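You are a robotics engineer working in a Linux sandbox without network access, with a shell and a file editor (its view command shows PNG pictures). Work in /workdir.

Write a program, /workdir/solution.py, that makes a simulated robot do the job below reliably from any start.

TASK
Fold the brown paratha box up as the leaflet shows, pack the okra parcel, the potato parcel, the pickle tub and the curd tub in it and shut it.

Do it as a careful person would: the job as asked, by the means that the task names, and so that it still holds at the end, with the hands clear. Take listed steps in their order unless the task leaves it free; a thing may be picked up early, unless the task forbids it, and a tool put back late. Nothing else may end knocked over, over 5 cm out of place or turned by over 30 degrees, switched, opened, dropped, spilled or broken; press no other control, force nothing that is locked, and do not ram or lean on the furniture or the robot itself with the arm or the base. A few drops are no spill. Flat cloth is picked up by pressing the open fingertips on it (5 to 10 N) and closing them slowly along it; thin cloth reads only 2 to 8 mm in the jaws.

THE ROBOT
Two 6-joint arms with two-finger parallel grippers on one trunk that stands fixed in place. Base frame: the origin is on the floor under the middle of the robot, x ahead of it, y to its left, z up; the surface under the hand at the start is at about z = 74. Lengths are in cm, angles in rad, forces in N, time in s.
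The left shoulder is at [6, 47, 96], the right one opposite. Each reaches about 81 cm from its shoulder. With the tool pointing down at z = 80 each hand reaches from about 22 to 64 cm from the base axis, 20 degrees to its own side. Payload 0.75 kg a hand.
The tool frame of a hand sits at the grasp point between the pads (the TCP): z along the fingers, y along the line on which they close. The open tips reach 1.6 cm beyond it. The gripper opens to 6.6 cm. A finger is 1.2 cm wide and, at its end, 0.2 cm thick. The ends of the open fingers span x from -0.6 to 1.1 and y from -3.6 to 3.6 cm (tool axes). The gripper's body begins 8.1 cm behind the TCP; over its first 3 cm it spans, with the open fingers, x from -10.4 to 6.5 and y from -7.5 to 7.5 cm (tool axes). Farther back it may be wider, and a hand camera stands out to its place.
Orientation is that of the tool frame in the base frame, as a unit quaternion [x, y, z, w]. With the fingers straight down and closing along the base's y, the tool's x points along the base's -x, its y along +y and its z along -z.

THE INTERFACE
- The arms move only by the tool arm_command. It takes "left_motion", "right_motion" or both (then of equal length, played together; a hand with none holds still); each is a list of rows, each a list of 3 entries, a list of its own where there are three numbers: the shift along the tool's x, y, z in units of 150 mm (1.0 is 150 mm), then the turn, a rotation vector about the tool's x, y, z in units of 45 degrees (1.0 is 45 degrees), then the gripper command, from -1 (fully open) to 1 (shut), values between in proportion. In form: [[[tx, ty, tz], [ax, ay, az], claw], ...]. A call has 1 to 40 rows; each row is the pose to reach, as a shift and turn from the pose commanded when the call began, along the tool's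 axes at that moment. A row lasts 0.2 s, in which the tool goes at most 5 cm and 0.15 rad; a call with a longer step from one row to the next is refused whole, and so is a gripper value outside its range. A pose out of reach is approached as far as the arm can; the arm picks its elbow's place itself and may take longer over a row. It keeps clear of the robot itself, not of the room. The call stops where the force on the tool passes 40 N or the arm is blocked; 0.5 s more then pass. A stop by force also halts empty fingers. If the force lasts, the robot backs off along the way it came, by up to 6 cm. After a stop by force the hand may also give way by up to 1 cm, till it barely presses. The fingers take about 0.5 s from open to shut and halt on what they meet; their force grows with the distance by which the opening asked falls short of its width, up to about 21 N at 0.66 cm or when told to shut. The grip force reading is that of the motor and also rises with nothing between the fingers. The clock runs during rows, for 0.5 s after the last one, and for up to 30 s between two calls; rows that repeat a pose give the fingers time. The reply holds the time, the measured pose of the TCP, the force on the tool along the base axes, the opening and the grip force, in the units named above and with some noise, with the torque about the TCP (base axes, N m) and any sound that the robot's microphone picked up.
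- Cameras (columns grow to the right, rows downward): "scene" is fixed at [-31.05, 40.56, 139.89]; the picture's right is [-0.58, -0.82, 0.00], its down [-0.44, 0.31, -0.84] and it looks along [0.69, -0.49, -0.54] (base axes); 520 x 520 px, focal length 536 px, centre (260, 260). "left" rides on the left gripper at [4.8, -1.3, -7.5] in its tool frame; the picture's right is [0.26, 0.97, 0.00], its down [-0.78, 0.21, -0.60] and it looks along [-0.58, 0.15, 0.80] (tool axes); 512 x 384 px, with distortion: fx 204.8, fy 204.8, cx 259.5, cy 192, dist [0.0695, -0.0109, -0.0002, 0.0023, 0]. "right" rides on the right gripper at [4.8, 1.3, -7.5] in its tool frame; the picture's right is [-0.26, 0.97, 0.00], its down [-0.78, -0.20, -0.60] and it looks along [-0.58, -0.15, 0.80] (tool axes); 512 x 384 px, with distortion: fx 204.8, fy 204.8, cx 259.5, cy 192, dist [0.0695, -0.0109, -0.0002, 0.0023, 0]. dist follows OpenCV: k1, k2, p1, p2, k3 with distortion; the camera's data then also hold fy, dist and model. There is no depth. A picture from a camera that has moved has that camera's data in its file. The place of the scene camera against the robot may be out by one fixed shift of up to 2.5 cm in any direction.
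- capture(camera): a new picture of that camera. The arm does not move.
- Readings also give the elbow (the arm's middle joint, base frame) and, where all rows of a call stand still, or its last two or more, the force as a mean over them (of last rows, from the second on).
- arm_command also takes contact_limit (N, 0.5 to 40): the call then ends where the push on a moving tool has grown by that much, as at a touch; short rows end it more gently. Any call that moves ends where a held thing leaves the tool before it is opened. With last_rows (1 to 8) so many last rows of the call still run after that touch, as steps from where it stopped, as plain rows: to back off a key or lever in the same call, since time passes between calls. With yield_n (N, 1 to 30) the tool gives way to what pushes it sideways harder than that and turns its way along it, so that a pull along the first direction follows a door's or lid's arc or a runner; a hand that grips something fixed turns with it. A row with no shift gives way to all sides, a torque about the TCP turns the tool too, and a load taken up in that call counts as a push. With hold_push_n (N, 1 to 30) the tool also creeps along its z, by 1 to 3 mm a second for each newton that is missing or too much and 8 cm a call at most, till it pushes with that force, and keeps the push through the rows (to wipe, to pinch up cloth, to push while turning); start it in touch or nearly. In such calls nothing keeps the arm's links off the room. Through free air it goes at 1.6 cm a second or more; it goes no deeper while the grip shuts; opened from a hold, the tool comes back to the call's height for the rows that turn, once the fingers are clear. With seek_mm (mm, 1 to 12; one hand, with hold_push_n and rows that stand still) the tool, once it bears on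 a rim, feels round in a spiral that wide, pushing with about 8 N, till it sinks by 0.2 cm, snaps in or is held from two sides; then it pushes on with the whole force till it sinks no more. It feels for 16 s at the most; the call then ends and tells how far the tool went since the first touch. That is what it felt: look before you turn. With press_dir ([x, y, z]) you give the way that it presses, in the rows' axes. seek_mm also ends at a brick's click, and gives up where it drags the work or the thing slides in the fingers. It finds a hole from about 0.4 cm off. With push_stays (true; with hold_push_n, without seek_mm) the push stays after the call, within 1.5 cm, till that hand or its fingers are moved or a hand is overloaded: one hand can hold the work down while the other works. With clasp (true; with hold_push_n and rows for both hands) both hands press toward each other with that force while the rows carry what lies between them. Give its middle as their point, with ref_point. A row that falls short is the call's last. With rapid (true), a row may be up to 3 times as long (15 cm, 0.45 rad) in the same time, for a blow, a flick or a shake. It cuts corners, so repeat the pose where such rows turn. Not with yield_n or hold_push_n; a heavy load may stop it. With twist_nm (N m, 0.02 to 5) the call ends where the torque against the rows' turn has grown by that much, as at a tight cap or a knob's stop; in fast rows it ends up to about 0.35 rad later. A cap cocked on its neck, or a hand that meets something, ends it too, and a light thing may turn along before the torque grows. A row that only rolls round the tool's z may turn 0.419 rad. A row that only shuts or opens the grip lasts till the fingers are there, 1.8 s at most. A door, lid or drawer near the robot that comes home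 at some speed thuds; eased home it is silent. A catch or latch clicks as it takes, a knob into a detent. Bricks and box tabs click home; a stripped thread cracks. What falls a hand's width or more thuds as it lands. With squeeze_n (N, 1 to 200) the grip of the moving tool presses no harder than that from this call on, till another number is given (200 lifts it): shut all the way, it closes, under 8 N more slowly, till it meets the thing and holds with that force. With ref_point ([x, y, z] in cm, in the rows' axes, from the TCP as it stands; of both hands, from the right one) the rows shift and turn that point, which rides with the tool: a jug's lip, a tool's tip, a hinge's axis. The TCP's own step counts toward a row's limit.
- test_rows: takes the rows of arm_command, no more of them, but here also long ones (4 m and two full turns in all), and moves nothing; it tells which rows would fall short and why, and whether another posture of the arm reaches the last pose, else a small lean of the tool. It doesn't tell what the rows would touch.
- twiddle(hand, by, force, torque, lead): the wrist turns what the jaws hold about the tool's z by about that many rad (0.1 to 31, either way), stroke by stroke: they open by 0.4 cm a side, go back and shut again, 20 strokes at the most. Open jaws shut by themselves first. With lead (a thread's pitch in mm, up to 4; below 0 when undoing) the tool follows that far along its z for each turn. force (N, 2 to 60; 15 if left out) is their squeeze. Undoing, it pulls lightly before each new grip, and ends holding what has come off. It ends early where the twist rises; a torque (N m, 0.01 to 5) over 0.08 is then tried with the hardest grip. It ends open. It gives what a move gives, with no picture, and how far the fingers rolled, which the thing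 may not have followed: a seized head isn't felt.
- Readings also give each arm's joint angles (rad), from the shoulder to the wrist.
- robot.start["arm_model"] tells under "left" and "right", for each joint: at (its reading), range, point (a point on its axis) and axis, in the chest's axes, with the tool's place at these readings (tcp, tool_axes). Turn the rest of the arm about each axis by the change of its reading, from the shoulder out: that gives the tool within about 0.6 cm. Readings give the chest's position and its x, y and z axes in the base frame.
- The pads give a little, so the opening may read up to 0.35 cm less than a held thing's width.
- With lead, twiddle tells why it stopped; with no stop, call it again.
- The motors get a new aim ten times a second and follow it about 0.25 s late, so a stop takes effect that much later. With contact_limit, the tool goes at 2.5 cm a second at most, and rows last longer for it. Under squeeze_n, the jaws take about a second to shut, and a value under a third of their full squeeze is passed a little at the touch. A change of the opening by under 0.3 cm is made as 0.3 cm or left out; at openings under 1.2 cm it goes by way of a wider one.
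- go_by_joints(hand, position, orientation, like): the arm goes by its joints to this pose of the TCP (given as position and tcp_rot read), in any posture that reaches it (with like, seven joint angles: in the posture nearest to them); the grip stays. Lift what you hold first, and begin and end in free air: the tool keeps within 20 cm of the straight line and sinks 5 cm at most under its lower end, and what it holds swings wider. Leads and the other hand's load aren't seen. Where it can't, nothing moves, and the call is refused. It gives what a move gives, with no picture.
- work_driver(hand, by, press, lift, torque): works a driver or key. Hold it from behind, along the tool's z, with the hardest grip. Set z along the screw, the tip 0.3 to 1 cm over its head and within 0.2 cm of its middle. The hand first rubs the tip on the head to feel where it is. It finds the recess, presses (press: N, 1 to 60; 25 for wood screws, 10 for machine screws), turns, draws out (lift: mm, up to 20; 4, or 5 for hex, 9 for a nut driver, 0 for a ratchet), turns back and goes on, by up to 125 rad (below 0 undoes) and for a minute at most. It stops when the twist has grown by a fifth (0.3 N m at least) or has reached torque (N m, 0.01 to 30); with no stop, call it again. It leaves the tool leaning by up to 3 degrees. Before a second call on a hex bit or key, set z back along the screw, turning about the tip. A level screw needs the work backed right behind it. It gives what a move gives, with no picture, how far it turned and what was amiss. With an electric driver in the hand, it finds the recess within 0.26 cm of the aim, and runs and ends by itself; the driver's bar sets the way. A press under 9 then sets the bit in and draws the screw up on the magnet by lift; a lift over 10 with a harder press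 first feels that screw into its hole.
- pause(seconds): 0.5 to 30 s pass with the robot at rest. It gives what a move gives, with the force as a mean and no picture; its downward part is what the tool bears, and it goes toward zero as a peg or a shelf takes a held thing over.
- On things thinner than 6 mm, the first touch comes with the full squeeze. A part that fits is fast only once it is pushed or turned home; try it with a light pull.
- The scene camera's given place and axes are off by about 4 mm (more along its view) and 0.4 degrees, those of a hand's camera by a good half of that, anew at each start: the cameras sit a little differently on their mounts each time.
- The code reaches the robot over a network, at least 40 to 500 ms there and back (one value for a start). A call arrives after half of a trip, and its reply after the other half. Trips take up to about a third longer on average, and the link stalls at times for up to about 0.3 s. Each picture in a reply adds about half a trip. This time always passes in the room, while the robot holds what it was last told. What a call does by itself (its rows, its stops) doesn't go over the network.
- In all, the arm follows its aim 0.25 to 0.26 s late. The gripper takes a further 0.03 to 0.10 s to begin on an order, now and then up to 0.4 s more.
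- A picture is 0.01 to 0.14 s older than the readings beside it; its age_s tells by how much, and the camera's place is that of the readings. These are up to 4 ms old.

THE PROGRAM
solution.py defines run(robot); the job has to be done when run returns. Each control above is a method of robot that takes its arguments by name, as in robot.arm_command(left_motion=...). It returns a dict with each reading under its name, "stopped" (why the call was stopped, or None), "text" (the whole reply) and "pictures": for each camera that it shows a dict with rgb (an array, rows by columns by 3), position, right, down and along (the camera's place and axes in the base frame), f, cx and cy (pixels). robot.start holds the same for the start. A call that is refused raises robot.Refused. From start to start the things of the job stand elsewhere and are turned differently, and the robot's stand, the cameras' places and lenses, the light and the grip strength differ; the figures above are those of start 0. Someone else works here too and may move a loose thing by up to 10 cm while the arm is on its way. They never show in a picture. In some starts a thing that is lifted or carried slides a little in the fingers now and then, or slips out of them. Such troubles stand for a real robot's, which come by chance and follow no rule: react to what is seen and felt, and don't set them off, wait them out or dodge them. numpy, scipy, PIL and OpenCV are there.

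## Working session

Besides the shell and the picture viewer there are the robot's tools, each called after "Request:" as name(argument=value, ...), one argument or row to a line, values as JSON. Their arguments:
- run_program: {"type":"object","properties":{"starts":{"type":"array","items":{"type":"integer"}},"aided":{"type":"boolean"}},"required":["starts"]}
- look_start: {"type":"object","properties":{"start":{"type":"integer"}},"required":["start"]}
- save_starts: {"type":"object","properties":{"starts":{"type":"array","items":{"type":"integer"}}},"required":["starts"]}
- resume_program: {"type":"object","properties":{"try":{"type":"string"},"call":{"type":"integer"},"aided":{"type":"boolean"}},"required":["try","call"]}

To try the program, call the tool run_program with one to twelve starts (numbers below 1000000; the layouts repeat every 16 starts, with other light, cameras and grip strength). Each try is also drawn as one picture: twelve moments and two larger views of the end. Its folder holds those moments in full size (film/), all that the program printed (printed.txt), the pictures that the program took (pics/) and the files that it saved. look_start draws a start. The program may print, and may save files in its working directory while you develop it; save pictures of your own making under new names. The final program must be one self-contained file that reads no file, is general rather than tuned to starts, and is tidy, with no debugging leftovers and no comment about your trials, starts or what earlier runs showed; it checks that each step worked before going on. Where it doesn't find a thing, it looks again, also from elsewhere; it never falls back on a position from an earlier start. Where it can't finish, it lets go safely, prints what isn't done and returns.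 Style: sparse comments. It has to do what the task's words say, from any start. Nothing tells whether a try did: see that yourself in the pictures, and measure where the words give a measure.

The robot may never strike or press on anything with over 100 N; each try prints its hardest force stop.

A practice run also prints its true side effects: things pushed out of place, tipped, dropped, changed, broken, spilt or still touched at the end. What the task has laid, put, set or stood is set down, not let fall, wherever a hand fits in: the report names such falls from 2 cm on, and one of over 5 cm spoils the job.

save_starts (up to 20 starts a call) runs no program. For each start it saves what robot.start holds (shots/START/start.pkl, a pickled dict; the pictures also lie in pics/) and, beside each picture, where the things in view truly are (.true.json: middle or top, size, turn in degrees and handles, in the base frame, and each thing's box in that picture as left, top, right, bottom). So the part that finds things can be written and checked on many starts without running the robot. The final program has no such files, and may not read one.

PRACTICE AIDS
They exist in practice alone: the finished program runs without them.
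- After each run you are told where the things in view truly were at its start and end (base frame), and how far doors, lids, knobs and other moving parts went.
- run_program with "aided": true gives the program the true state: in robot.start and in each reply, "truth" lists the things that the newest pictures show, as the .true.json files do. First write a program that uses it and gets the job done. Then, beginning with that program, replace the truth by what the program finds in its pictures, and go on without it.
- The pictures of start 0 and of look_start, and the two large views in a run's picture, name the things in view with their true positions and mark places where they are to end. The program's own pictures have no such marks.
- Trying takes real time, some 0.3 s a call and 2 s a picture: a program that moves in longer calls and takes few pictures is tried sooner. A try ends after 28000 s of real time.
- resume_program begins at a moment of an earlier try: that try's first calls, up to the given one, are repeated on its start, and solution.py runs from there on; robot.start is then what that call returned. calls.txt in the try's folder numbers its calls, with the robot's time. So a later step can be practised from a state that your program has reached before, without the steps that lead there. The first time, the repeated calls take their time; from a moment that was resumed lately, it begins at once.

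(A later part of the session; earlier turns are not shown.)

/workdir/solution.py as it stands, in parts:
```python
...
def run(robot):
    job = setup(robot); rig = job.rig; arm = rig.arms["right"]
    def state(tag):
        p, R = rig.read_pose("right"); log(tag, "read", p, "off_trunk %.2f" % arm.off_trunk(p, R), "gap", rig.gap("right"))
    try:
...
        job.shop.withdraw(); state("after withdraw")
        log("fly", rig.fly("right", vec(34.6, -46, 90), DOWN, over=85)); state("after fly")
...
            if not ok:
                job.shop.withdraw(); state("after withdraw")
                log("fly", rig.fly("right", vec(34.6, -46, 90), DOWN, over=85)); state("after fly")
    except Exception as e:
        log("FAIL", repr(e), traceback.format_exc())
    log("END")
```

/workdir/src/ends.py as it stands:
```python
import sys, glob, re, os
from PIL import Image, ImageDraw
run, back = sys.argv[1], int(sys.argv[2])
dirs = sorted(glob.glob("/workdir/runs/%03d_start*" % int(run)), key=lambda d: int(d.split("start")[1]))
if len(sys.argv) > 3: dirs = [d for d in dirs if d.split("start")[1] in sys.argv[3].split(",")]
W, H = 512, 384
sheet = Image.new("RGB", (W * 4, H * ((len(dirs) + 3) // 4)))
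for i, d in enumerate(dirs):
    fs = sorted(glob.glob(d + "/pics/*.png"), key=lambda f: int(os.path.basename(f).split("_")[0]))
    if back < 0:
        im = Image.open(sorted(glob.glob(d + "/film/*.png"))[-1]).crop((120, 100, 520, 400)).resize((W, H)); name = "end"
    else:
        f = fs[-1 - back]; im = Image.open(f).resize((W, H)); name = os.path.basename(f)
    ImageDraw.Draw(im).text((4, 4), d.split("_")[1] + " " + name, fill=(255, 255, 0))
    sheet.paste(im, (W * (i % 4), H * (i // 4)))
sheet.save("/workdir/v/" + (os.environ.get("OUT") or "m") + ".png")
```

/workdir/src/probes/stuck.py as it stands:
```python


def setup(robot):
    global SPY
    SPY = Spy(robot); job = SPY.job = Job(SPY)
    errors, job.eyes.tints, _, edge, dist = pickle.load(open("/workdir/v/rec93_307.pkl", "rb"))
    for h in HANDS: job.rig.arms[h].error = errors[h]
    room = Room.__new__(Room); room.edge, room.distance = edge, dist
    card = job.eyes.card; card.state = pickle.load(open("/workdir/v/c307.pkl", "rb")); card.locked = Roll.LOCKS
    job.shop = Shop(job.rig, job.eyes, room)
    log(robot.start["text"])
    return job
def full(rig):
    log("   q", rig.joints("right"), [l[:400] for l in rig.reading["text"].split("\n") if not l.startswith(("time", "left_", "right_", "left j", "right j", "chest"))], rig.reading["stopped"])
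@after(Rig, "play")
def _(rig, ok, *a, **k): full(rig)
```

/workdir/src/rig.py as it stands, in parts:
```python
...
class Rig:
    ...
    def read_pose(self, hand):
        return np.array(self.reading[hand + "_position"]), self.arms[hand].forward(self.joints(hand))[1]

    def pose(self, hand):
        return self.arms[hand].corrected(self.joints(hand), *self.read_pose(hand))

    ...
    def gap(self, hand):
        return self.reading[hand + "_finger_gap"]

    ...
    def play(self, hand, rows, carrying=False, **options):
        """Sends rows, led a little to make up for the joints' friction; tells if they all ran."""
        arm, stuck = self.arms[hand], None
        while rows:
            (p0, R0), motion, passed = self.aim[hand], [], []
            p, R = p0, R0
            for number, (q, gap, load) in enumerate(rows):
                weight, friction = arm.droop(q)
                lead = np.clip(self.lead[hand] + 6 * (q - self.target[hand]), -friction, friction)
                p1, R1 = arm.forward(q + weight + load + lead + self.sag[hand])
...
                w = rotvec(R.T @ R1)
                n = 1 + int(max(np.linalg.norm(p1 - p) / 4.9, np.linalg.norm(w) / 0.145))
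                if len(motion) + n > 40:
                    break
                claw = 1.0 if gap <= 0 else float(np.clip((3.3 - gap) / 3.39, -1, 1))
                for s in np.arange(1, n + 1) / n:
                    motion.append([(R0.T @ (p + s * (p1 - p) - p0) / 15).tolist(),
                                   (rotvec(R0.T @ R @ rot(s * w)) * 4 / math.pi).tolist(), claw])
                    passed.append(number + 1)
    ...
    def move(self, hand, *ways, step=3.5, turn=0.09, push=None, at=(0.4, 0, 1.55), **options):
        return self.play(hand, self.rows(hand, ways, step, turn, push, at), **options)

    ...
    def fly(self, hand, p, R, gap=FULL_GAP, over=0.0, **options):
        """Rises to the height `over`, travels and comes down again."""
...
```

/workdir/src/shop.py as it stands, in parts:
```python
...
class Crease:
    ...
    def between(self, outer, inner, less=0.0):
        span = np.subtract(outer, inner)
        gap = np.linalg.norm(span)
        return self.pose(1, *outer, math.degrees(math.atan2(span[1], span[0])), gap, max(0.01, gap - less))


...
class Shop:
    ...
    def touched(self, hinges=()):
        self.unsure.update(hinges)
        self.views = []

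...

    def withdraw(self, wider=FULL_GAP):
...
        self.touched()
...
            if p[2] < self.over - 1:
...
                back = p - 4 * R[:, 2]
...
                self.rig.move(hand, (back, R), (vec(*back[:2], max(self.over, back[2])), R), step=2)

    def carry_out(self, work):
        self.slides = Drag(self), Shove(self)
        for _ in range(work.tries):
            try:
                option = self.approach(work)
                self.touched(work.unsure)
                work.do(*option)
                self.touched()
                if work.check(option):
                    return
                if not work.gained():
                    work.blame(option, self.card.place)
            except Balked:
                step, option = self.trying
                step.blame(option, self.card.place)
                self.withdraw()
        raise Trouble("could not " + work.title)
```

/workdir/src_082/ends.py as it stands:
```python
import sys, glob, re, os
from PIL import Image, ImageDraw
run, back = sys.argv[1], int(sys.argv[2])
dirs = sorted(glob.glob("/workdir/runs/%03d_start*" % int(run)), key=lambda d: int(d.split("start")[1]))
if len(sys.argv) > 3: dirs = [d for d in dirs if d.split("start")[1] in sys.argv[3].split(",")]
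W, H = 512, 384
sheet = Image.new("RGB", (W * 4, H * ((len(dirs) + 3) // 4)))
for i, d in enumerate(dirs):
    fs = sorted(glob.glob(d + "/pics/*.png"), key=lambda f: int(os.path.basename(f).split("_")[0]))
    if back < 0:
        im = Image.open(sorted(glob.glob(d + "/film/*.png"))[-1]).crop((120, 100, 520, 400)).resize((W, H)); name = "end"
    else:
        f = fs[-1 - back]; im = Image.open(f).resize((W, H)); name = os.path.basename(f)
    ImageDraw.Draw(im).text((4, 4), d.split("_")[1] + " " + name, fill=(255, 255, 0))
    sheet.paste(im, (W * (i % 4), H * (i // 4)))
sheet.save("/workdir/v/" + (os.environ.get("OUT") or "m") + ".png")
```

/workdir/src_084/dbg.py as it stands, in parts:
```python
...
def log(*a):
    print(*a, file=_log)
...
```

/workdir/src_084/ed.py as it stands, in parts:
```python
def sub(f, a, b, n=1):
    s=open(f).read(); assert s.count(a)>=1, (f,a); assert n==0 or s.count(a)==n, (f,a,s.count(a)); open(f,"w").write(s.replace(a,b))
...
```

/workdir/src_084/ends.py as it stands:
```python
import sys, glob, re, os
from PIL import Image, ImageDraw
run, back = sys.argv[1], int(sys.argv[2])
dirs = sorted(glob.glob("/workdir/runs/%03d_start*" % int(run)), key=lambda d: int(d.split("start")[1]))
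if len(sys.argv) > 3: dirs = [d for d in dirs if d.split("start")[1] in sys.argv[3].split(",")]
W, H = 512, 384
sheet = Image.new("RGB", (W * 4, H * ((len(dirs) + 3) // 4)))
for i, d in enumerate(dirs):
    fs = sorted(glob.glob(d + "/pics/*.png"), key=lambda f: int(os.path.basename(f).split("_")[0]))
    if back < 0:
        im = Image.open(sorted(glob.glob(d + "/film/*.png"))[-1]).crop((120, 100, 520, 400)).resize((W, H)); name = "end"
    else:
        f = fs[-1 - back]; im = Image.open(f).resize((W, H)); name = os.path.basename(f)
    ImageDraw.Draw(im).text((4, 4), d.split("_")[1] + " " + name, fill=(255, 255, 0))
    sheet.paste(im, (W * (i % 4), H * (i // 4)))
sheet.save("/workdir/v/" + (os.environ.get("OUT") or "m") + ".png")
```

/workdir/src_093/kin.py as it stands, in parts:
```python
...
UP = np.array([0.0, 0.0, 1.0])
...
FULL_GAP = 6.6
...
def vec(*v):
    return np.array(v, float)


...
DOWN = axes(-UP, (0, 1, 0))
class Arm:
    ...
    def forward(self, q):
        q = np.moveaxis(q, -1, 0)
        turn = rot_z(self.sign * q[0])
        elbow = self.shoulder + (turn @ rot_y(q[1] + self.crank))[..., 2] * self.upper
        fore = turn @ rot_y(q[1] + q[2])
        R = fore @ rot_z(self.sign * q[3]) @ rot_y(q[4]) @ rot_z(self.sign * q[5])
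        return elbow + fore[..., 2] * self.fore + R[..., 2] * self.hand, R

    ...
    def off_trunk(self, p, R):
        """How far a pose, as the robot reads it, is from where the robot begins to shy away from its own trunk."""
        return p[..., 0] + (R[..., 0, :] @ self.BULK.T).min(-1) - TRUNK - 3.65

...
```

```bash
cd /workdir/src; diff -rq . ../src_093 | grep -v "Only in"; PYTHONPATH=.:$PYTHONPATH python3 - <<'EOF'
from ed import *
sub("rig.py", """                p1, R1 = arm.forward(q + weight + load + lead + self.sag[hand])
""", """                p1, R1 = arm.forward(q + weight + load + lead + self.sag[hand])
                p1[0] += np.clip(0.1 - arm.off_trunk(p1, R1), 0, 1)  # the robot would break the move off
""")
between("shop.py", "    def withdraw(self", "    def carry_out(self", '''    def withdraw(self, wider=FULL_GAP):
        """Lets go and lifts both hands off the box, keeping them off the table and the trunk."""
        self.touched()
        for hand, arm in self.rig.arms.items():
            (p, R), gap = self.rig.pose(hand), self.rig.gap(hand)
            if p[2] < self.over - 1:
                opened = min(gap + wider, FULL_GAP)
                loose = p + vec(max(0, 1.5 - arm.off_trunk(*self.rig.read_pose(hand))), 0, 0.8)
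                p = loose + (opened - gap) / 2 * abs(R[2, 1]) * UP
                self.rig.move(hand, (loose, R), (loose, R), *[(p, R, opened)] * 3)
                back = p - 4 * R[:, 2]
                back[0] += max(0, 1.5 - arm.off_trunk(back, R))
                self.rig.move(hand, (back, R), (vec(*back[:2], max(self.over, back[2])), R), step=2)

''')
EOF
cat ed.py; sed -n '/def withdraw/,/def carry_out/p' shop.py; diff rig.py ../src_093/rig.py; diff shop.py ../src_093/shop.py
cat > probes/guard2.py <<'EOF'
def run(robot):
    job = setup(robot); rig = job.rig; arm = rig.arms["right"]
    def state(tag):
        p, R = rig.read_pose("right"); log(tag, "read", p, "off_trunk %.2f" % arm.off_trunk(p, R), "gap", rig.gap("right"))
    try:
        state("start"); p0, R0 = rig.pose("right")
        job.shop.withdraw(); state("after withdraw")
        log("fly", rig.fly("right", vec(34.6, -46, 90), DOWN, over=85)); state("after fly")
        for x, z in ((-0.8, 4), (-6, 4)):
            log("fly", rig.fly("right", p0 + (2, 0, z), R0, over=85)); state("there")
            log("move", rig.move("right", (p0 + (x, 0, z), R0), step=1)); state("driven in")
            ok = rig.fly("right", vec(34.6, -46, 90), DOWN, over=85); log("fly", ok); state("after fly")
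            if not ok:
                job.shop.withdraw(); state("after withdraw")
                log("fly", rig.fly("right", vec(34.6, -46, 90), DOWN, over=85)); state("after fly")
    except Exception as e:
        log("FAIL", repr(e), traceback.format_exc())
    log("END")
EOF
./mk.sh kin.py rig.py see.py eyes.py room.py shop.py works.py items.py pack.py job.py dbg.py probes/stuck.py probes/guard2.py; grep -n "^def run" ../solution.py
```

```text
def sub(f, a, b, n=1):
    s=open(f).read(); assert s.count(a)>=1, (f,a); assert n==0 or s.count(a)==n, (f,a,s.count(a)); open(f,"w").write(s.replace(a,b))
def between(f,a,b,new):
    s=open(f).read(); i=s.index(a); j=s.index(b,i) if b else len(s); open(f,"w").write(s[:i]+new+s[j:])
    def withdraw(self, wider=FULL_GAP):
        """Lets go and lifts both hands off the box, keeping them off the table and the trunk."""
        self.touched()
        for hand, arm in self.rig.arms.items():
            (p, R), gap = self.rig.pose(hand), self.rig.gap(hand)
            if p[2] < self.over - 1:
                opened = min(gap + wider, FULL_GAP)
                loose = p + vec(max(0, 1.5 - arm.off_trunk(*self.rig.read_pose(hand))), 0, 0.8)
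                p = loose + (opened - gap) / 2 * abs(R[2, 1]) * UP
                self.rig.move(hand, (loose, R), (loose, R), *[(p, R, opened)] * 3)
                back = p - 4 * R[:, 2]
                back[0] += max(0, 1.5 - arm.off_trunk(back, R))
                self.rig.move(hand, (back, R), (vec(*back[:2], max(self.over, back[2])), R), step=2)

    def carry_out(self, work):
88d87
<                 p1[0] += np.clip(0.1 - arm.off_trunk(p1, R1), 0, 1)  # the robot would break the move off
328c328
<         """Lets go and lifts both hands off the box, keeping them off the table and the trunk."""
---
>         """Lets go and lifts both hands off the box."""
330,331c330,331
<         for hand, arm in self.rig.arms.items():
<             (p, R), gap = self.rig.pose(hand), self.rig.gap(hand)
---
>         for hand in HANDS:
>             p, R = self.rig.pose(hand)
333,336c333,334
<                 opened = min(gap + wider, FULL_GAP)
<                 loose = p + vec(max(0, 1.5 - arm.off_trunk(*self.rig.read_pose(hand))), 0, 0.8)
<                 p = loose + (opened - gap) / 2 * abs(R[2, 1]) * UP
<                 self.rig.move(hand, (loose, R), (loose, R), *[(p, R, opened)] * 3)
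---
>                 p = p + 0.8 * UP
>                 self.rig.move(hand, (p, R), (p, R), *[(p, R, min(self.rig.gap(hand) + wider, FULL_GAP))] * 3)
338d335
<                 back[0] += max(0, 1.5 - arm.off_trunk(back, R))
2349:def run(robot):
```

Request:
resume_program(
  try="093_start307",
  call=597,
)

```text
start 307: the program ran to its end; ended at 972 s after 11 calls; force stops 0; side effects: none; picture: runs/097_start307/film.png
truly, at the start (base frame, cm): brown paratha box middle [36.3, -29.7, 74.1], turned -166.0 degrees; okra parcel middle [37.1, 1.5, 75.6], turned 24.0 degrees; brown paratha box inside top [36.4, -29.8, 74.2], turned -166.0 degrees; potato parcel middle [43.2, 4.3, 75.6], turned 26.0 degrees; pickle tub middle [31.7, 12.6, 75.8], turned 25.0 degrees; curd tub middle [38.3, 15.6, 75.8], turned 25.0 degrees; brown paratha box back wall middle [39.3, -41.9, 74.1], turned to -0.0 degrees (shut 90.0, open 0.0); brown paratha box left side middle [48.2, -26.8, 74.1], turned to 0.0 degrees (shut 90.0, open 0.0); brown paratha box left back ear middle [51.1, -39.0, 74.1], turned to 0.0 degrees (shut 90.0, open 0.0); leaflet middle [65.5, -32.9, 87.3], turned -85.0 degrees; brown paratha box right side middle [24.5, -32.5, 74.1], turned to 0.0 degrees (shut 90.0, open 0.0); order tray middle [38.1, 7.3, 74.6], turned 25.0 degrees; brown paratha box front wall middle [33.4, -17.4, 74.1], turned to -0.0 degrees (shut 90.0, open 0.0); brown paratha box right back ear middle [27.4, -44.7, 74.1], turned to 0.0 degrees (shut 90.0, open 0.0); brown paratha box left front ear middle [45.2, -14.5, 74.1], turned to -0.0 degrees (shut 90.0, open 0.0); brown paratha box wall top middle [32.7, -14.7, 74.1], turned to -0.0 degrees (shut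 90.0, open 0.0)
truly, at the end (base frame, cm): brown paratha box middle [33.2, -19.4, 74.1], turned 159.0 degrees; okra parcel middle [37.2, 2.5, 75.6], turned 24.0 degrees; brown paratha box inside top [33.1, -19.5, 74.2], turned 159.0 degrees; potato parcel middle [43.4, 5.3, 75.6], turned 26.0 degrees; pickle tub middle [31.9, 13.6, 75.8], turned 25.0 degrees; curd tub middle [38.4, 16.6, 75.8], turned 25.0 degrees; brown paratha box left lid wing middle [32.5, -46.1, 76.2], turned to 98.0 degrees (shut 90.0, open 0.0); brown paratha box left back ear middle [35.9, -31.9, 76.7], turned to 70.1 degrees (shut 90.0, open 0.0); brown paratha box lid middle [24.3, -42.5, 74.1], turned to 0.2 degrees (shut 90.0, open 0.0); brown paratha box back wall middle [28.6, -31.1, 74.1], turned to -0.2 degrees (shut 90.0, open 0.0); brown paratha box lid flap middle [20.0, -53.5, 74.1], turned to 0.5 degrees (shut 90.0, open 0.0); brown paratha box right back ear middle [22.7, -26.9, 76.7], turned to 68.2 degrees (shut 90.0, open 0.0); brown paratha box left side middle [42.2, -22.8, 76.7], turned to 89.3 degrees (shut 90.0, open 0.0); leaflet middle [65.5, -32.9, 87.3], turned -85.0 degrees; brown paratha box right side middle [24.2, -15.9, 76.7], turned to 89.1 degrees (shut 90.0, open 0.0); okra tiffin tier middle [37.3, 62.5, 76.4], turned -90.0 degrees
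truly, parts that move: brown paratha box back wall turns from 90 (shut) to 0 (open) degrees: -0 at the start, -1 to -0 on the way, -0.2 at the end; brown paratha box left side turns from 90 (shut) to 0 (open) degrees: 0 at the start, 0 to 89.3 on the way, 89.3 at the end; brown paratha box left back ear turns from 90 (shut) to 0 (open) degrees: 0 at the start, 0 to 70.1 on the way, 70.1 at the end; brown paratha box right side turns from 90 (shut) to 0 (open) degrees: 0 at the start, 0 to 89.1 on the way, 89.1 at the end; brown paratha box front wall turns from 90 (shut) to 0 (open) degrees: -0 at the start, -0 to -0 on the way, -0 at the end; brown paratha box right back ear turns from 90 (shut) to 0 (open) degrees: 0 at the start, 0 to 68.2 on the way, 68.2 at the end; brown paratha box left front ear turns from 90 (shut) to 0 (open) degrees: -0 at the start, -0 to -0 on the way, -0 at the end; brown paratha box wall top turns from 90 (shut) to 0 (open) degrees: -0 at the start, -0 to 86.4 on the way, 86.4 at the end
```

```bash
cd /workdir; grep -v "^   q\|^left_\|^right_\|^left j\|^chest" runs/097_start307/log.txt | cut -c1-280; cd src; ./mk.sh kin.py rig.py see.py eyes.py room.py shop.py works.py items.py pack.py job.py main.py; cat main.py; wc -l ../solution.py; grep -n "^def run\|open(\|pickle" ../solution.py; (time timeout 200 python3 t11.py 3 ) 2>&1 | tail -30
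```

```text
time: 947.8
right hand out of reach, approached as far as the arm can: row 1 (row 1: the arm would meet the robot's body; short by 1.0 cm and 0.017 rad)
right joints allow a turn about the tool's z of: [1.745, 0.0]
stops so far: 1, the hardest at 40 N
start read [ 28.54 -44.89  75.56] off_trunk 0.32 gap 0.67
BALK 0 []
1 t949.4 r 5 at [ 29.56 -44.81  77.57] err [-0.74 -0.22 -0.59] [-0.6  2.3  0.2] F [ 1.4  1.5 -5. ] gap 6.55 0.0 
2 t950.9 r 4 at [ 29.59 -42.31  84.34] err [-0.48  0.12 -0.66] [0.2 2.1 1. ] F [-0.2  1.1 -3. ] gap 6.55 0.1 
after withdraw read [ 28.99 -42.34  84.21] off_trunk 0.75 gap 6.55
3 t953.9 r 12 at [ 34.23 -45.92  89.35] err [-0.37  0.08 -0.65] [0.2 2.1 1. ] F [ 0.   0.  -3.8] gap 6.55 0.0 
fly True
after fly read [ 34.6  -45.33  90.19] off_trunk 10.19 gap 6.55
5 t958.4 r 14 at [ 31.14 -44.65  79.47] err [ 0.02 -0.06  0.02] [ 0.1 -0.  -0.1] F [-1.8 -1.5  1.7] gap 6.55 0.1 
fly True
there read [ 30.54 -44.81  79.45] off_trunk 2.32 gap 6.55
6 t959.6 r 3 at [ 28.82 -44.79  79.31] err [ 0.5  -0.2  -0.14] [-0.5  0.3 -0.3] F [ 0.9  1.  -4.2] gap 6.55 0.2 
move True
driven in read [ 28.21 -44.99  79.31] off_trunk 0.03 gap 6.55
7 t963.1 r 14 at [ 34.52 -46.04  90.07] err [-0.08 -0.04  0.07] [-0.3  0.1  0. ] F [ 0.8  0.6 -2.3] gap 6.55 0.1 
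fly True
after fly read [ 34.65 -45.44  90.29] off_trunk 10.15 gap 6.55
8 t966.5 r 14 at [ 31.05 -44.48  79.53] err [-0.07  0.11  0.08] [ 0.1 -0.2 -0.1] F [-1.6 -0.6  1.7] gap 6.55 0.0 
fly True
there read [ 30.45 -44.64  79.51] off_trunk 2.21 gap 6.55
9 t968.0 r 8 at [ 28.57 -44.72  79.38] err [ 5.44 -0.14 -0.07] [-0.4  0.2 -0.3] F [ 1.9  1.9 -3.4] gap 6.55 0.1 right hand out of reach, approached as far as the arm can: row 4 (row 4: the arm would meet the robot's body;  
move False
driven in read [ 27.96 -44.93  79.38] off_trunk -0.22 gap 6.55
10 t971.4 r 14 at [ 34.47 -46.05  90.34] err [-0.13 -0.05  0.34] [ 0.1 -0.4  0.5] F [ 0.8 -0.3 -3. ] gap 6.55 0.1 
fly True
after fly read [ 34.65 -45.43  90.69] off_trunk 10.05 gap 6.55
END


def run(robot):
    job = Job(robot)
    for number, step in enumerate(job.steps):
        try:
            step()
        except (Trouble, Balked, robot.Refused) as trouble:
            print("Stopped:", str(trouble) or "a hand was held up on its way")
            print("Not done:", ", ".join(step.__name__.replace("_", " ") for step in job.steps[number:]))
            if job.shop:
                job.shop.withdraw(1.2 if step == job.pack else FULL_GAP)
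            return
    print("The box is folded, packed and shut.")
2188 ../solution.py
1763:            Pickle("pickle tub", (3.7, 5.5, 0)), Curd("curd tub", (-3.7, 5.5, 0))]
2177:def run(robot):
3 [ 36.25 -30.09  12.96]
    fold the left side (20, 2) slack 2.0 room -0.2 -> [ 29. -29.  13.] (0, -7, 0) 0.2s
    fold the right side (-20, -5) slack -5.3 room -6.4 -> [ 38. -30. -20.] (0, 0, 1) 0.8s
    in the right front ear (0, 1) slack 2.0 room 0.5 -> [ 35. -32. -16.] (0, 0, 1) 0.3s
     in the right back ear (0, 1) slack -2.3 room 2.8 -> [ 38. -30. -12.] (0, 0, 1) 0.4s
    wall over and latch it ((-25, -25), -1.5, 12) slack -2.2 room 1.4 -> [ 31. -23. -16.] (0, 0, 1) 1.4s
    fold the left lid wing (20, 2) slack -1.4 room 0.5 -> [ 37. -23. -20.] (0, 0, 1) 1.2s
    fold the lid flap (10, 0) slack 2.0 room -2.0 -> [ 37. -23.  -8.] (0, 0, 1) 1.0s
    old the right lid wing (0, 2) slack -2.2 room 0.8 -> [ 38. -24.   8.] (0, 0, 1) 1.1s
    t the back ears square (-35, -12, 25) slack -7.4 room 4.4 -> [ 31. -18.  -4.] (0, 0, 1) 1.5s
    pack the box (0,) slack 1.5 room -2.9 -> [ 33. -28.  24.] (0, 0, 1) 0.9s
      route okra parcel right (0, 0) [ 37.1    1.5   74.4  204.02] [ 35.37 -32.8   74.2  114.07] 0.0s
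      route potato parcel left (0, 0) [43.2  4.3 74.4 26. ] [28. -4. 74. 30.] 0.1s
      route potato parcel right (0, 0) [ 28.    -4.    74.   210.02] [ 32.98 -27.45  74.2  114.07] 0.0s
      route pickle tub right (24, 0) [ 31.7   12.6   74.4  355.03] [ 34.14 -20.97  74.2  174.08] 0.0s
      route curd tub left (0, 0) [38.3 15.6 74.4 55. ] [28. -6. 74. 30.] 0.1s
      route curd tub right (0, 0) [ 28.    -6.    74.   150.01] [ 27.38 -23.99  74.2  174.08] 0.0s
   sides 142/729/24 ears 62/422/10 inner_wall 48/263/9 front_wall 31/161/7 roll 44/184/5 lid_flaps 131/723/22 back_ears 23/168/5 back_wall 16/118/3 pack 81/466/15 shut 20/223/5

real	0m17.630s
user	0m16.007s
sys	0m1.724s
```

```bash
cd /workdir; cp solution.py final_098.py; rm -rf src_098; cp -r src src_098; (cd src; timeout 900 python3 t11.py 0,1,2,4,5,6,7,8,9,10,11,12,13,14,15 > /tmp/smoke98.txt 2>&1 &) ; OUT=m093 python3 src/ends.py 093 1; ls v/m093*
```

```text
v/m093.png
```

Request:
run_program(
  starts=[312,313,314,315,316,317,318,319,320,321,322,323],
)

```text
start 312: the program ran to its end; ended at 1621 s after 961 calls; force stops 0; side effects: none; picture: runs/098_start312/film.png
truly, at the start (base frame, cm): brown paratha box middle [42.5, -11.5, 74.1], turned 164.0 degrees; okra parcel middle [57.1, 20.8, 75.7], turned 146.0 degrees; brown paratha box inside top [42.5, -11.6, 74.2], turned 164.0 degrees; potato parcel middle [51.4, 24.6, 75.7], turned 148.0 degrees; pickle tub middle [50.6, 10.4, 76.0], turned 147.0 degrees; curd tub middle [44.6, 14.4, 76.0], turned 147.0 degrees; brown paratha box right side middle [30.7, -8.2, 74.1], turned to 0.0 degrees (shut 90.0, open 0.0); brown paratha box right front ear middle [34.2, 3.9, 74.1], turned to -0.0 degrees (shut 90.0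, open 0.0); brown paratha box front wall middle [45.9, 0.6, 74.1], turned to -0.0 degrees (shut 90.0, open 0.0); brown paratha box right back ear middle [27.4, -20.3, 74.1], turned to 0.0 degrees (shut 90.0, open 0.0); order tray middle [51.7, 18.7, 74.8], turned 147.0 degrees; brown paratha box wall top middle [46.6, 3.3, 74.1], turned to -0.0 degrees (shut 90.0, open 0.0); brown paratha box back wall middle [39.1, -23.6, 74.1], turned to 0.0 degrees (shut 90.0, open 0.0); brown paratha box inner wall middle [47.4, 6.0, 74.1], turned to -0.0 degrees (shut 90.0, open 0.0); brown paratha box left side middle [54.3, -14.8, 74.1], turned to 0.0 degrees (shut 90.0, open 0.0); brown paratha box left front ear middle [57.6, -2.6, 74.1], turned to -0.0 degrees (shut 90.0, open 0.0)
truly, at the end (base frame, cm): brown paratha box inside top [33.1, -20.5, 74.2], turned -160.0 degrees; brown paratha box right back ear middle [30.0, -31.9, 76.7], turned to 89.5 degrees (shut 90.0, open 0.0); brown paratha box back wall middle [36.5, -29.8, 76.7], turned to 87.7 degrees (shut 90.0, open 0.0); brown paratha box right lid wing middle [24.6, -23.7, 77.1], turned to 95.8 degrees (shut 90.0, open 0.0); brown paratha box right side middle [24.0, -23.7, 76.7], turned to 89.3 degrees (shut 90.0, open 0.0); brown paratha box lid middle [33.2, -20.9, 79.2], turned to 92.9 degrees (shut 90.0, open 0.0); order tray middle [51.0, 18.6, 74.6], turned 144.0 degrees; okra tiffin tier middle [47.3, 67.5, 76.4], turned -90.0 degrees
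truly, parts that move: brown paratha box right side turns from 90 (shut) to 0 (open) degrees: 0 at the start, 0 to 164.9 on the way, 89.3 at the end; brown paratha box right front ear turns from 90 (shut) to 0 (open) degrees: -0 at the start, -78.2 to 133.1 on the way, 89.6 at the end; brown paratha box front wall turns from 90 (shut) to 0 (open) degrees: -0 at the start, -2.2 to 90.5 on the way, 89.5 at the end; brown paratha box right back ear turns from 90 (shut) to 0 (open) degrees: 0 at the start, -82 to 171.9 on the way, 89.5 at the end; brown paratha box wall top turns from 90 (shut) to 0 (open) degrees: -0 at the start, -0.2 to 89.2 on the way, 86.7 at the end; brown paratha box back wall turns from 90 (shut) to 0 (open) degrees: 0 at the start, -2.8 to 90.5 on the way, 87.7 at the end; brown paratha box inner wall turns from 90 (shut) to 0 (open) degrees: -0 at the start, -0.2 to 146.8 on the way, 92.5 at the end; brown paratha box left side turns from 90 (shut) to 0 (open) degrees: 0 at the start, 0 to 165.2 on the way, 90.1 at the end
The box is folded, packed and shut.

start 313: the program ran to its end; ended at 1332 s after 830 calls; force stops 0; side effects: none; picture: runs/098_start313/film.png
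truly, at the start (base frame, cm): brown paratha box middle [27.0, -28.3, 74.1], turned 167.0 degrees; okra parcel middle [51.3, 7.6, 75.6], turned 110.0 degrees; brown paratha box inside top [27.0, -28.4, 74.2], turned 167.0 degrees; potato parcel middle [48.8, 13.9, 75.6], turned 112.0 degrees; pickle tub middle [39.9, 2.9, 75.8], turned 111.0 degrees; curd tub middle [37.3, 9.6, 75.8], turned 111.0 degrees; brown paratha box left side middle [38.9, -31.1, 74.1], turned to 0.0 degrees (shut 90.0, open 0.0); leaflet middle [64.8, -31.6, 87.3], turned -88.0 degrees; brown paratha box left front ear middle [41.8, -18.8, 74.1], turned to -0.0 degrees (shut 90.0, open 0.0); brown paratha box left back ear middle [35.9, -43.3, 74.1], turned to 0.0 degrees (shut 90.0, open 0.0); order tray middle [45.6, 9.0, 74.6], turned 111.0 degrees; brown paratha box front wall middle [29.9, -16.1, 74.1], turned to -0.0 degrees (shut 90.0, open 0.0); brown paratha box wall top middle [30.6, -13.3, 74.1], turned to -0.0 degrees (shut 90.0, open 0.0); brown paratha box back wall middle [24.1, -40.5, 74.1], turned to -0.0 degrees (shut 90.0, open 0.0); brown paratha box inner wall middle [31.2, -10.6, 74.1], turned to -0.0 degrees (shut 90.0, open 0.0); brown paratha box left lid wing middle [32.2, -55.4, 74.1], turned to 0.0 degrees (shut 90.0, open 0.0)
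truly, at the end (base frame, cm): brown paratha box inside top [33.4, -21.6, 74.2], turned -161.0 degrees; brown paratha box right back ear middle [30.1, -32.9, 76.7], turned to 89.5 degrees (shut 90.0, open 0.0); brown paratha box back wall middle [36.6, -31.0, 76.7], turned to 87.8 degrees (shut 90.0, open 0.0); brown paratha box right lid wing middle [24.9, -24.6, 77.1], turned to 95.0 degrees (shut 90.0, open 0.0); brown paratha box right side middle [24.3, -24.6, 76.7], turned to 89.7 degrees (shut 90.0, open 0.0); brown paratha box lid middle [33.6, -22.0, 79.2], turned to 93.0 degrees (shut 90.0, open 0.0); order tray middle [45.6, 9.0, 74.6], turned 111.0 degrees; brown paratha box left side middle [42.5, -18.3, 76.7], turned to 89.9 degrees (shut 90.0, open 0.0); leaflet middle [64.8, -31.6, 87.3], turned -88.0 degrees
truly, parts that move: brown paratha box left side turns from 90 (shut) to 0 (open) degrees: 0 at the start, 0 to 166 on the way, 89.9 at the end; brown paratha box left front ear turns from 90 (shut) to 0 (open) degrees: -0 at the start, -79.6 to 127.4 on the way, 89.6 at the end; brown paratha box left back ear turns from 90 (shut) to 0 (open) degrees: 0 at the start, -81.9 to 172 on the way, 89.5 at the end; brown paratha box front wall turns from 90 (shut) to 0 (open) degrees: -0 at the start, -0.9 to 90.5 on the way, 89.5 at the end; brown paratha box wall top turns from 90 (shut) to 0 (open) degrees: -0 at the start, -2 to 94.7 on the way, 93.9 at the end; brown paratha box back wall turns from 90 (shut) to 0 (open) degrees: -0 at the start, -2.5 to 90.5 on the way, 87.8 at the end; brown paratha box inner wall turns from 90 (shut) to 0 (open) degrees: -0 at the start, -0 to 150 on the way, 85.3 at the end; brown paratha box left lid wing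 turns from 90 (shut) to 0 (open) degrees: 0 at the start, 0 to 172 on the way, 98.3 at the end
The box is folded, packed and shut.

start 314: the program ran to its end; ended at 1542 s after 993 calls; force stops 0; side effects: none; picture: runs/098_start314/film.png
truly, at the start (base frame, cm): brown paratha box middle [33.1, -27.6, 74.1], turned 152.0 degrees; okra parcel middle [41.5, 15.8, 75.6], turned -102.0 degrees; brown paratha box inside top [33.1, -27.7, 74.2], turned 152.0 degrees; potato parcel middle [40.1, 9.2, 75.6], turned -100.0 degrees; pickle tub middle [53.6, 13.6, 75.8], turned -101.0 degrees; curd tub middle [52.1, 6.5, 75.8], turned -101.0 degrees; brown paratha box right front ear middle [28.3, -10.7, 74.1], turned to -0.0 degrees (shut 90.0, open 0.0); brown paratha box front wall middle [39.0, -16.5, 74.1], turned to -0.0 degrees (shut 90.0, open 0.0); brown paratha box wall top middle [40.4, -14.0, 74.1], turned to -0.0 degrees (shut 90.0, open 0.0); brown paratha box inner wall middle [41.7, -11.5, 74.1], turned to -0.0 degrees (shut 90.0, open 0.0); brown paratha box right side middle [22.4, -21.9, 74.1], turned to 0.0 degrees (shut 90.0, open 0.0); order tray middle [45.5, 11.6, 74.6], turned -101.0 degrees; brown paratha box left front ear middle [49.8, -22.1, 74.1], turned to -0.0 degrees (shut 90.0, open 0.0); brown paratha box left side middle [43.9, -33.3, 74.1], turned to 0.0 degrees (shut 90.0, open 0.0); brown paratha box right back ear middle [16.5, -32.9, 74.1], turned to 0.0 degrees (shut 90.0, open 0.0); brown paratha box back wall middle [27.3, -38.7, 74.1], turned to -0.0 degrees (shut 90.0, open 0.0)
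truly, at the end (base frame, cm): brown paratha box inside top [33.4, -21.2, 74.2], turned -164.0 degrees; brown paratha box right back ear middle [29.4, -32.3, 76.7], turned to 89.6 degrees (shut 90.0, open 0.0); brown paratha box back wall middle [36.1, -30.7, 76.7], turned to 87.7 degrees (shut 90.0, open 0.0); okra tiffin tier middle [37.3, 62.5, 76.4], turned -90.0 degrees; brown paratha box right lid wing middle [24.8, -23.6, 77.1], turned to 97.7 degrees (shut 90.0, open 0.0); brown paratha box lid middle [33.5, -21.6, 79.2], turned to 92.6 degrees (shut 90.0, open 0.0); brown paratha box right side middle [24.1, -23.6, 76.7], turned to 89.3 degrees (shut 90.0, open 0.0); order tray middle [45.5, 11.6, 74.6], turned -101.0 degrees; leaflet middle [64.9, -34.0, 87.3], turned -104.0 degrees; brown paratha box left side middle [42.6, -18.5, 76.7], turned to 89.9 degrees (shut 90.0, open 0.0)
truly, parts that move: brown paratha box right front ear turns from 90 (shut) to 0 (open) degrees: -0 at the start, -72.6 to 137.2 on the way, 89.6 at the end; brown paratha box front wall turns from 90 (shut) to 0 (open) degrees: -0 at the start, -0.2 to 90.5 on the way, 89.5 at the end; brown paratha box wall top turns from 90 (shut) to 0 (open) degrees: -0 at the start, -0.1 to 88.1 on the way, 85.5 at the end; brown paratha box inner wall turns from 90 (shut) to 0 (open) degrees: -0 at the start, -0.1 to 144.9 on the way, 93.6 at the end; brown paratha box right side turns from 90 (shut) to 0 (open) degrees: 0 at the start, 0 to 162.7 on the way, 89.3 at the end; brown paratha box left front ear turns from 90 (shut) to 0 (open) degrees: -0 at the start, -79.9 to 130.4 on the way, 89.6 at the end; brown paratha box left side turns from 90 (shut) to 0 (open) degrees: 0 at the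 start, 0 to 165.4 on the way, 89.9 at the end; brown paratha box right back ear turns from 90 (shut) to 0 (open) degrees: 0 at the start, -75.9 to 172 on the way, 89.6 at the end
The box is folded, packed and shut.

start 315: the program ran to its end; ended at 1520 s after 811 calls; force stops 1, the hardest at 40 N; side effects: none; picture: runs/098_start315/film.png
truly, at the start (base frame, cm): brown paratha box middle [41.9, -17.5, 74.1], turned -179.0 degrees; okra parcel middle [46.7, 21.5, 75.6], turned 119.0 degrees; brown paratha box inside top [41.9, -17.7, 74.2], turned -179.0 degrees; potato parcel middle [43.3, 27.4, 75.6], turned 121.0 degrees; pickle tub middle [36.1, 15.2, 75.8], turned 120.0 degrees; curd tub middle [32.5, 21.5, 75.8], turned 120.0 degrees; brown paratha box right front ear middle [29.5, -5.1, 74.1], turned to -0.0 degrees (shut 90.0, open 0.0); brown paratha box front wall middle [41.7, -5.0, 74.1], turned to -0.0 degrees (shut 90.0, open 0.0); brown paratha box right side middle [29.7, -17.7, 74.1], turned to 0.0 degrees (shut 90.0, open 0.0); brown paratha box wall top middle [41.6, -2.1, 74.1], turned to -0.0 degrees (shut 90.0, open 0.0); order tray middle [40.8, 22.1, 74.6], turned 120.0 degrees; brown paratha box inner wall middle [41.6, 0.7, 74.1], turned to -0.0 degrees (shut 90.0, open 0.0); brown paratha box left front ear middle [53.8, -4.7, 74.1], turned to -0.0 degrees (shut 90.0, open 0.0); brown paratha box left side middle [54.1, -17.4, 74.1], turned to 0.0 degrees (shut 90.0, open 0.0); brown paratha box right back ear middle [29.9, -30.2, 74.1], turned to 0.0 degrees (shut 90.0, open 0.0); brown paratha box back wall middle [42.1, -30.1, 74.1], turned to -0.0 degrees (shut 90.0, open 0.0)
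truly, at the end (base frame, cm): brown paratha box middle [34.8, -25.5, 74.1], turned -161.0 degrees; okra parcel middle [36.7, -31.1, 75.4], turned -69.0 degrees; brown paratha box inside top [34.8, -25.7, 74.2], turned -161.0 degrees; potato parcel middle [35.0, -25.2, 75.4], turned -70.0 degrees; pickle tub middle [36.5, -18.8, 75.6], turned 140.0 degrees; curd tub middle [32.5, 21.5, 75.8], turned 120.0 degrees; brown paratha box right side middle [25.7, -28.7, 76.7], turned to 89.4 degrees (shut 90.0, open 0.0); brown paratha box right back ear middle [31.6, -37.1, 76.7], turned to 87.2 degrees (shut 90.0, open 0.0); brown paratha box wall top middle [31.5, -16.3, 79.3], turned to 85.2 degrees (shut 90.0, open 0.0); brown paratha box inner wall middle [31.6, -16.6, 76.8], turned to 94.0 degrees (shut 90.0, open 0.0); brown paratha box right lid wing middle [33.9, -49.9, 82.4], turned to 97.8 degrees (shut 90.0, open 0.0); brown paratha box front wall middle [31.4, -16.1, 76.7], turned to 89.5 degrees (shut 90.0, open 0.0); brown paratha box back wall middle [38.9, -37.2, 75.0], turned to 20.2 degrees (shut 90.0, open 0.0); brown paratha box left back ear middle [44.4, -32.4, 76.7], turned to 90.0 degrees (shut 90.0, open 0.0); brown paratha box left side middle [43.8, -22.3, 76.7], turned to 89.8 degrees (shut 90.0, open 0.0); brown paratha box lid middle [42.5, -47.6, 80.4], turned to 7.6 degrees (shut 90.0, open 0.0)
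truly, parts that move: brown paratha box right front ear turns from 90 (shut) to 0 (open) degrees: -0 at the start, -78.4 to 129.3 on the way, 89.6 at the end; brown paratha box front wall turns from 90 (shut) to 0 (open) degrees: -0 at the start, -2.5 to 90.5 on the way, 89.5 at the end; brown paratha box right side turns from 90 (shut) to 0 (open) degrees: 0 at the start, 0 to 165.6 on the way, 89.4 at the end; brown paratha box wall top turns from 90 (shut) to 0 (open) degrees: -0 at the start, -0.1 to 87.4 on the way, 85.2 at the end; brown paratha box inner wall turns from 90 (shut) to 0 (open) degrees: -0 at the start, -0.1 to 139.3 on the way, 94 at the end; brown paratha box left front ear turns from 90 (shut) to 0 (open) degrees: -0 at the start, -76.3 to 130.6 on the way, 89.6 at the end; brown paratha box left side turns from 90 (shut) to 0 (open) degrees: 0 at the start, 0 to 164.6 on the way, 89.8 at the end; brown paratha box right back ear turns from 90 (shut) to 0 (open) degrees: 0 at the start, -82 to 167.7 on the way, 87.2 at the end
Stopped: the curd tub was not found
Not done: pack, shut

start 316: the program ran to its end; ended at 1513 s after 962 calls; force stops 1, the hardest at 40 N; side effects: none; picture: runs/098_start316/film.png
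truly, at the start (base frame, cm): brown paratha box middle [27.9, -10.0, 74.1], turned 164.0 degrees; okra parcel middle [41.0, 19.6, 75.6], turned 84.0 degrees; brown paratha box inside top [27.9, -10.1, 74.2], turned 164.0 degrees; potato parcel middle [41.7, 26.4, 75.6], turned 86.0 degrees; pickle tub middle [28.7, 20.5, 75.8], turned 85.0 degrees; curd tub middle [29.4, 27.7, 75.8], turned 85.0 degrees; brown paratha box front wall middle [31.3, 2.1, 74.1], turned to -0.0 degrees (shut 90.0, open 0.0); order tray middle [36.6, 23.4, 74.6], turned 85.0 degrees; brown paratha box left front ear middle [43.1, -1.1, 74.1], turned to -0.0 degrees (shut 90.0, open 0.0); brown paratha box wall top middle [32.1, 4.9, 74.1], turned to -0.0 degrees (shut 90.0, open 0.0); brown paratha box left side middle [39.6, -13.3, 74.1], turned to 0.0 degrees (shut 90.0, open 0.0); brown paratha box inner wall middle [32.8, 7.6, 74.1], turned to -0.0 degrees (shut 90.0, open 0.0); brown paratha box back wall middle [24.5, -22.1, 74.1], turned to -0.0 degrees (shut 90.0, open 0.0); brown paratha box left back ear middle [36.2, -25.3, 74.1], turned to 0.0 degrees (shut 90.0, open 0.0); leaflet middle [65.5, -22.2, 87.3], turned -84.0 degrees; brown paratha box lid middle [21.2, -33.8, 74.1], turned to 0.0 degrees (shut 90.0, open 0.0)
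truly, at the end (base frame, cm): brown paratha box inside top [33.3, -21.2, 74.2], turned -161.0 degrees; brown paratha box right back ear middle [30.0, -32.5, 76.7], turned to 89.5 degrees (shut 90.0, open 0.0); order tray middle [36.5, 23.4, 74.6], turned 85.0 degrees; brown paratha box back wall middle [36.6, -30.6, 76.7], turned to 87.8 degrees (shut 90.0, open 0.0); brown paratha box right lid wing middle [24.9, -24.2, 77.0], turned to 98.3 degrees (shut 90.0, open 0.0); brown paratha box right side middle [24.2, -24.2, 76.7], turned to 89.6 degrees (shut 90.0, open 0.0); brown paratha box lid middle [33.5, -21.6, 79.1], turned to 93.3 degrees (shut 90.0, open 0.0); brown paratha box left side middle [42.4, -18.0, 76.7], turned to 89.8 degrees (shut 90.0, open 0.0)
truly, parts that move: brown paratha box front wall turns from 90 (shut) to 0 (open) degrees: -0 at the start, -2 to 90.5 on the way, 89.5 at the end; brown paratha box left front ear turns from 90 (shut) to 0 (open) degrees: -0 at the start, -81.3 to 126.9 on the way, 89.6 at the end; brown paratha box wall top turns from 90 (shut) to 0 (open) degrees: -0 at the start, -0.6 to 88.6 on the way, 86.1 at the end; brown paratha box left side turns from 90 (shut) to 0 (open) degrees: 0 at the start, 0 to 167.1 on the way, 89.8 at the end; brown paratha box inner wall turns from 90 (shut) to 0 (open) degrees: -0 at the start, -0.1 to 156.5 on the way, 93.1 at the end; brown paratha box back wall turns from 90 (shut) to 0 (open) degrees: -0 at the start, -1.1 to 90.5 on the way, 87.8 at the end; brown paratha box left back ear turns from 90 (shut) to 0 (open) degrees: 0 at the start, -82 to 171.7 on the way, 89.5 at the end; brown paratha box lid turns from 90 (shut) to 0 (open) degrees: 0 at the start, -0.5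 to 93.3 on the way, 93.3 at the end
The box is folded, packed and shut.

start 317: the program ran to its end; ended at 1581 s after 889 calls; force stops 0; side effects: none; picture: runs/098_start317/film.png
truly, at the start (base frame, cm): brown paratha box middle [39.3, -15.7, 74.1], turned -170.0 degrees; okra parcel middle [36.0, 13.5, 75.7], turned -9.0 degrees; brown paratha box inside top [39.3, -15.8, 74.2], turned -170.0 degrees; potato parcel middle [42.7, 12.6, 75.7], turned -7.0 degrees; pickle tub middle [37.4, 25.7, 75.8], turned -8.0 degrees; curd tub middle [44.6, 24.8, 75.8], turned -8.0 degrees; brown paratha box front wall middle [37.2, -3.3, 74.1], turned to 0.1 degrees (shut 90.0, open 0.0); brown paratha box wall top middle [36.7, -0.5, 74.1], turned to -0.1 degrees (shut 90.0, open 0.0); brown paratha box right front ear middle [25.2, -5.2, 74.1], turned to -0.0 degrees (shut 90.0, open 0.0); order tray middle [40.0, 17.8, 74.8], turned -8.0 degrees; brown paratha box inner wall middle [36.3, 2.3, 74.1], turned to -0.1 degrees (shut 90.0, open 0.0); brown paratha box right side middle [27.2, -17.7, 74.1], turned to -0.0 degrees (shut 90.0, open 0.0); brown paratha box left front ear middle [49.2, -1.2, 74.1], turned to -0.0 degrees (shut 90.0, open 0.0); brown paratha box left side middle [51.3, -13.7, 74.1], turned to 0.0 degrees (shut 90.0, open 0.0); brown paratha box back wall middle [41.4, -28.1, 74.1], turned to 0.0 degrees (shut 90.0, open 0.0); brown paratha box right back ear middle [29.3, -30.0, 74.1], turned to -0.0 degrees (shut 90.0, open 0.0)
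truly, at the end (base frame, cm): brown paratha box inside top [33.6, -24.4, 74.2], turned -161.0 degrees; brown paratha box right back ear middle [30.3, -35.8, 76.7], turned to 89.6 degrees (shut 90.0, open 0.0); brown paratha box back wall middle [36.9, -33.8, 76.7], turned to 87.8 degrees (shut 90.0, open 0.0); order tray middle [39.5, 17.5, 74.6], turned -10.0 degrees; brown paratha box right lid wing middle [25.2, -27.5, 77.1], turned to 97.2 degrees (shut 90.0, open 0.0); brown paratha box right side middle [24.5, -27.5, 76.7], turned to 89.3 degrees (shut 90.0, open 0.0); brown paratha box lid middle [33.8, -24.8, 79.2], turned to 93.0 degrees (shut 90.0, open 0.0); brown paratha box left side middle [42.7, -21.1, 76.7], turned to 89.3 degrees (shut 90.0, open 0.0); brown paratha box wall top middle [30.3, -15.1, 79.3], turned to 85.8 degrees (shut 90.0, open 0.0)
truly, parts that move: brown paratha box front wall turns from 90 (shut) to 0 (open) degrees: 0.1 at the start, -0.2 to 90.5 on the way, 89.5 at the end; brown paratha box wall top turns from 90 (shut) to 0 (open) degrees: -0.1 at the start, -0.7 to 88.2 on the way, 85.8 at the end; brown paratha box right front ear turns from 90 (shut) to 0 (open) degrees: -0 at the start, -74.9 to 133.2 on the way, 89.6 at the end; brown paratha box inner wall turns from 90 (shut) to 0 (open) degrees: -0.1 at the start, -0.1 to 151.2 on the way, 93.3 at the end; brown paratha box right side turns from 90 (shut) to 0 (open) degrees: -0 at the start, -0 to 164 on the way, 89.3 at the end; brown paratha box left front ear turns from 90 (shut) to 0 (open) degrees: -0 at the start, -74.8 to 133 on the way, 89.6 at the end; brown paratha box left side turns from 90 (shut) to 0 (open) degrees: 0 at the start, 0 to 163.9 on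 the way, 89.3 at the end; brown paratha box back wall turns from 90 (shut) to 0 (open) degrees: 0 at the start, -2.7 to 90.5 on the way, 87.8 at the end
The box is folded, packed and shut.

start 318: the program ran to its end; ended at 1536 s after 998 calls; force stops 0; side effects: none; picture: runs/098_start318/film.png
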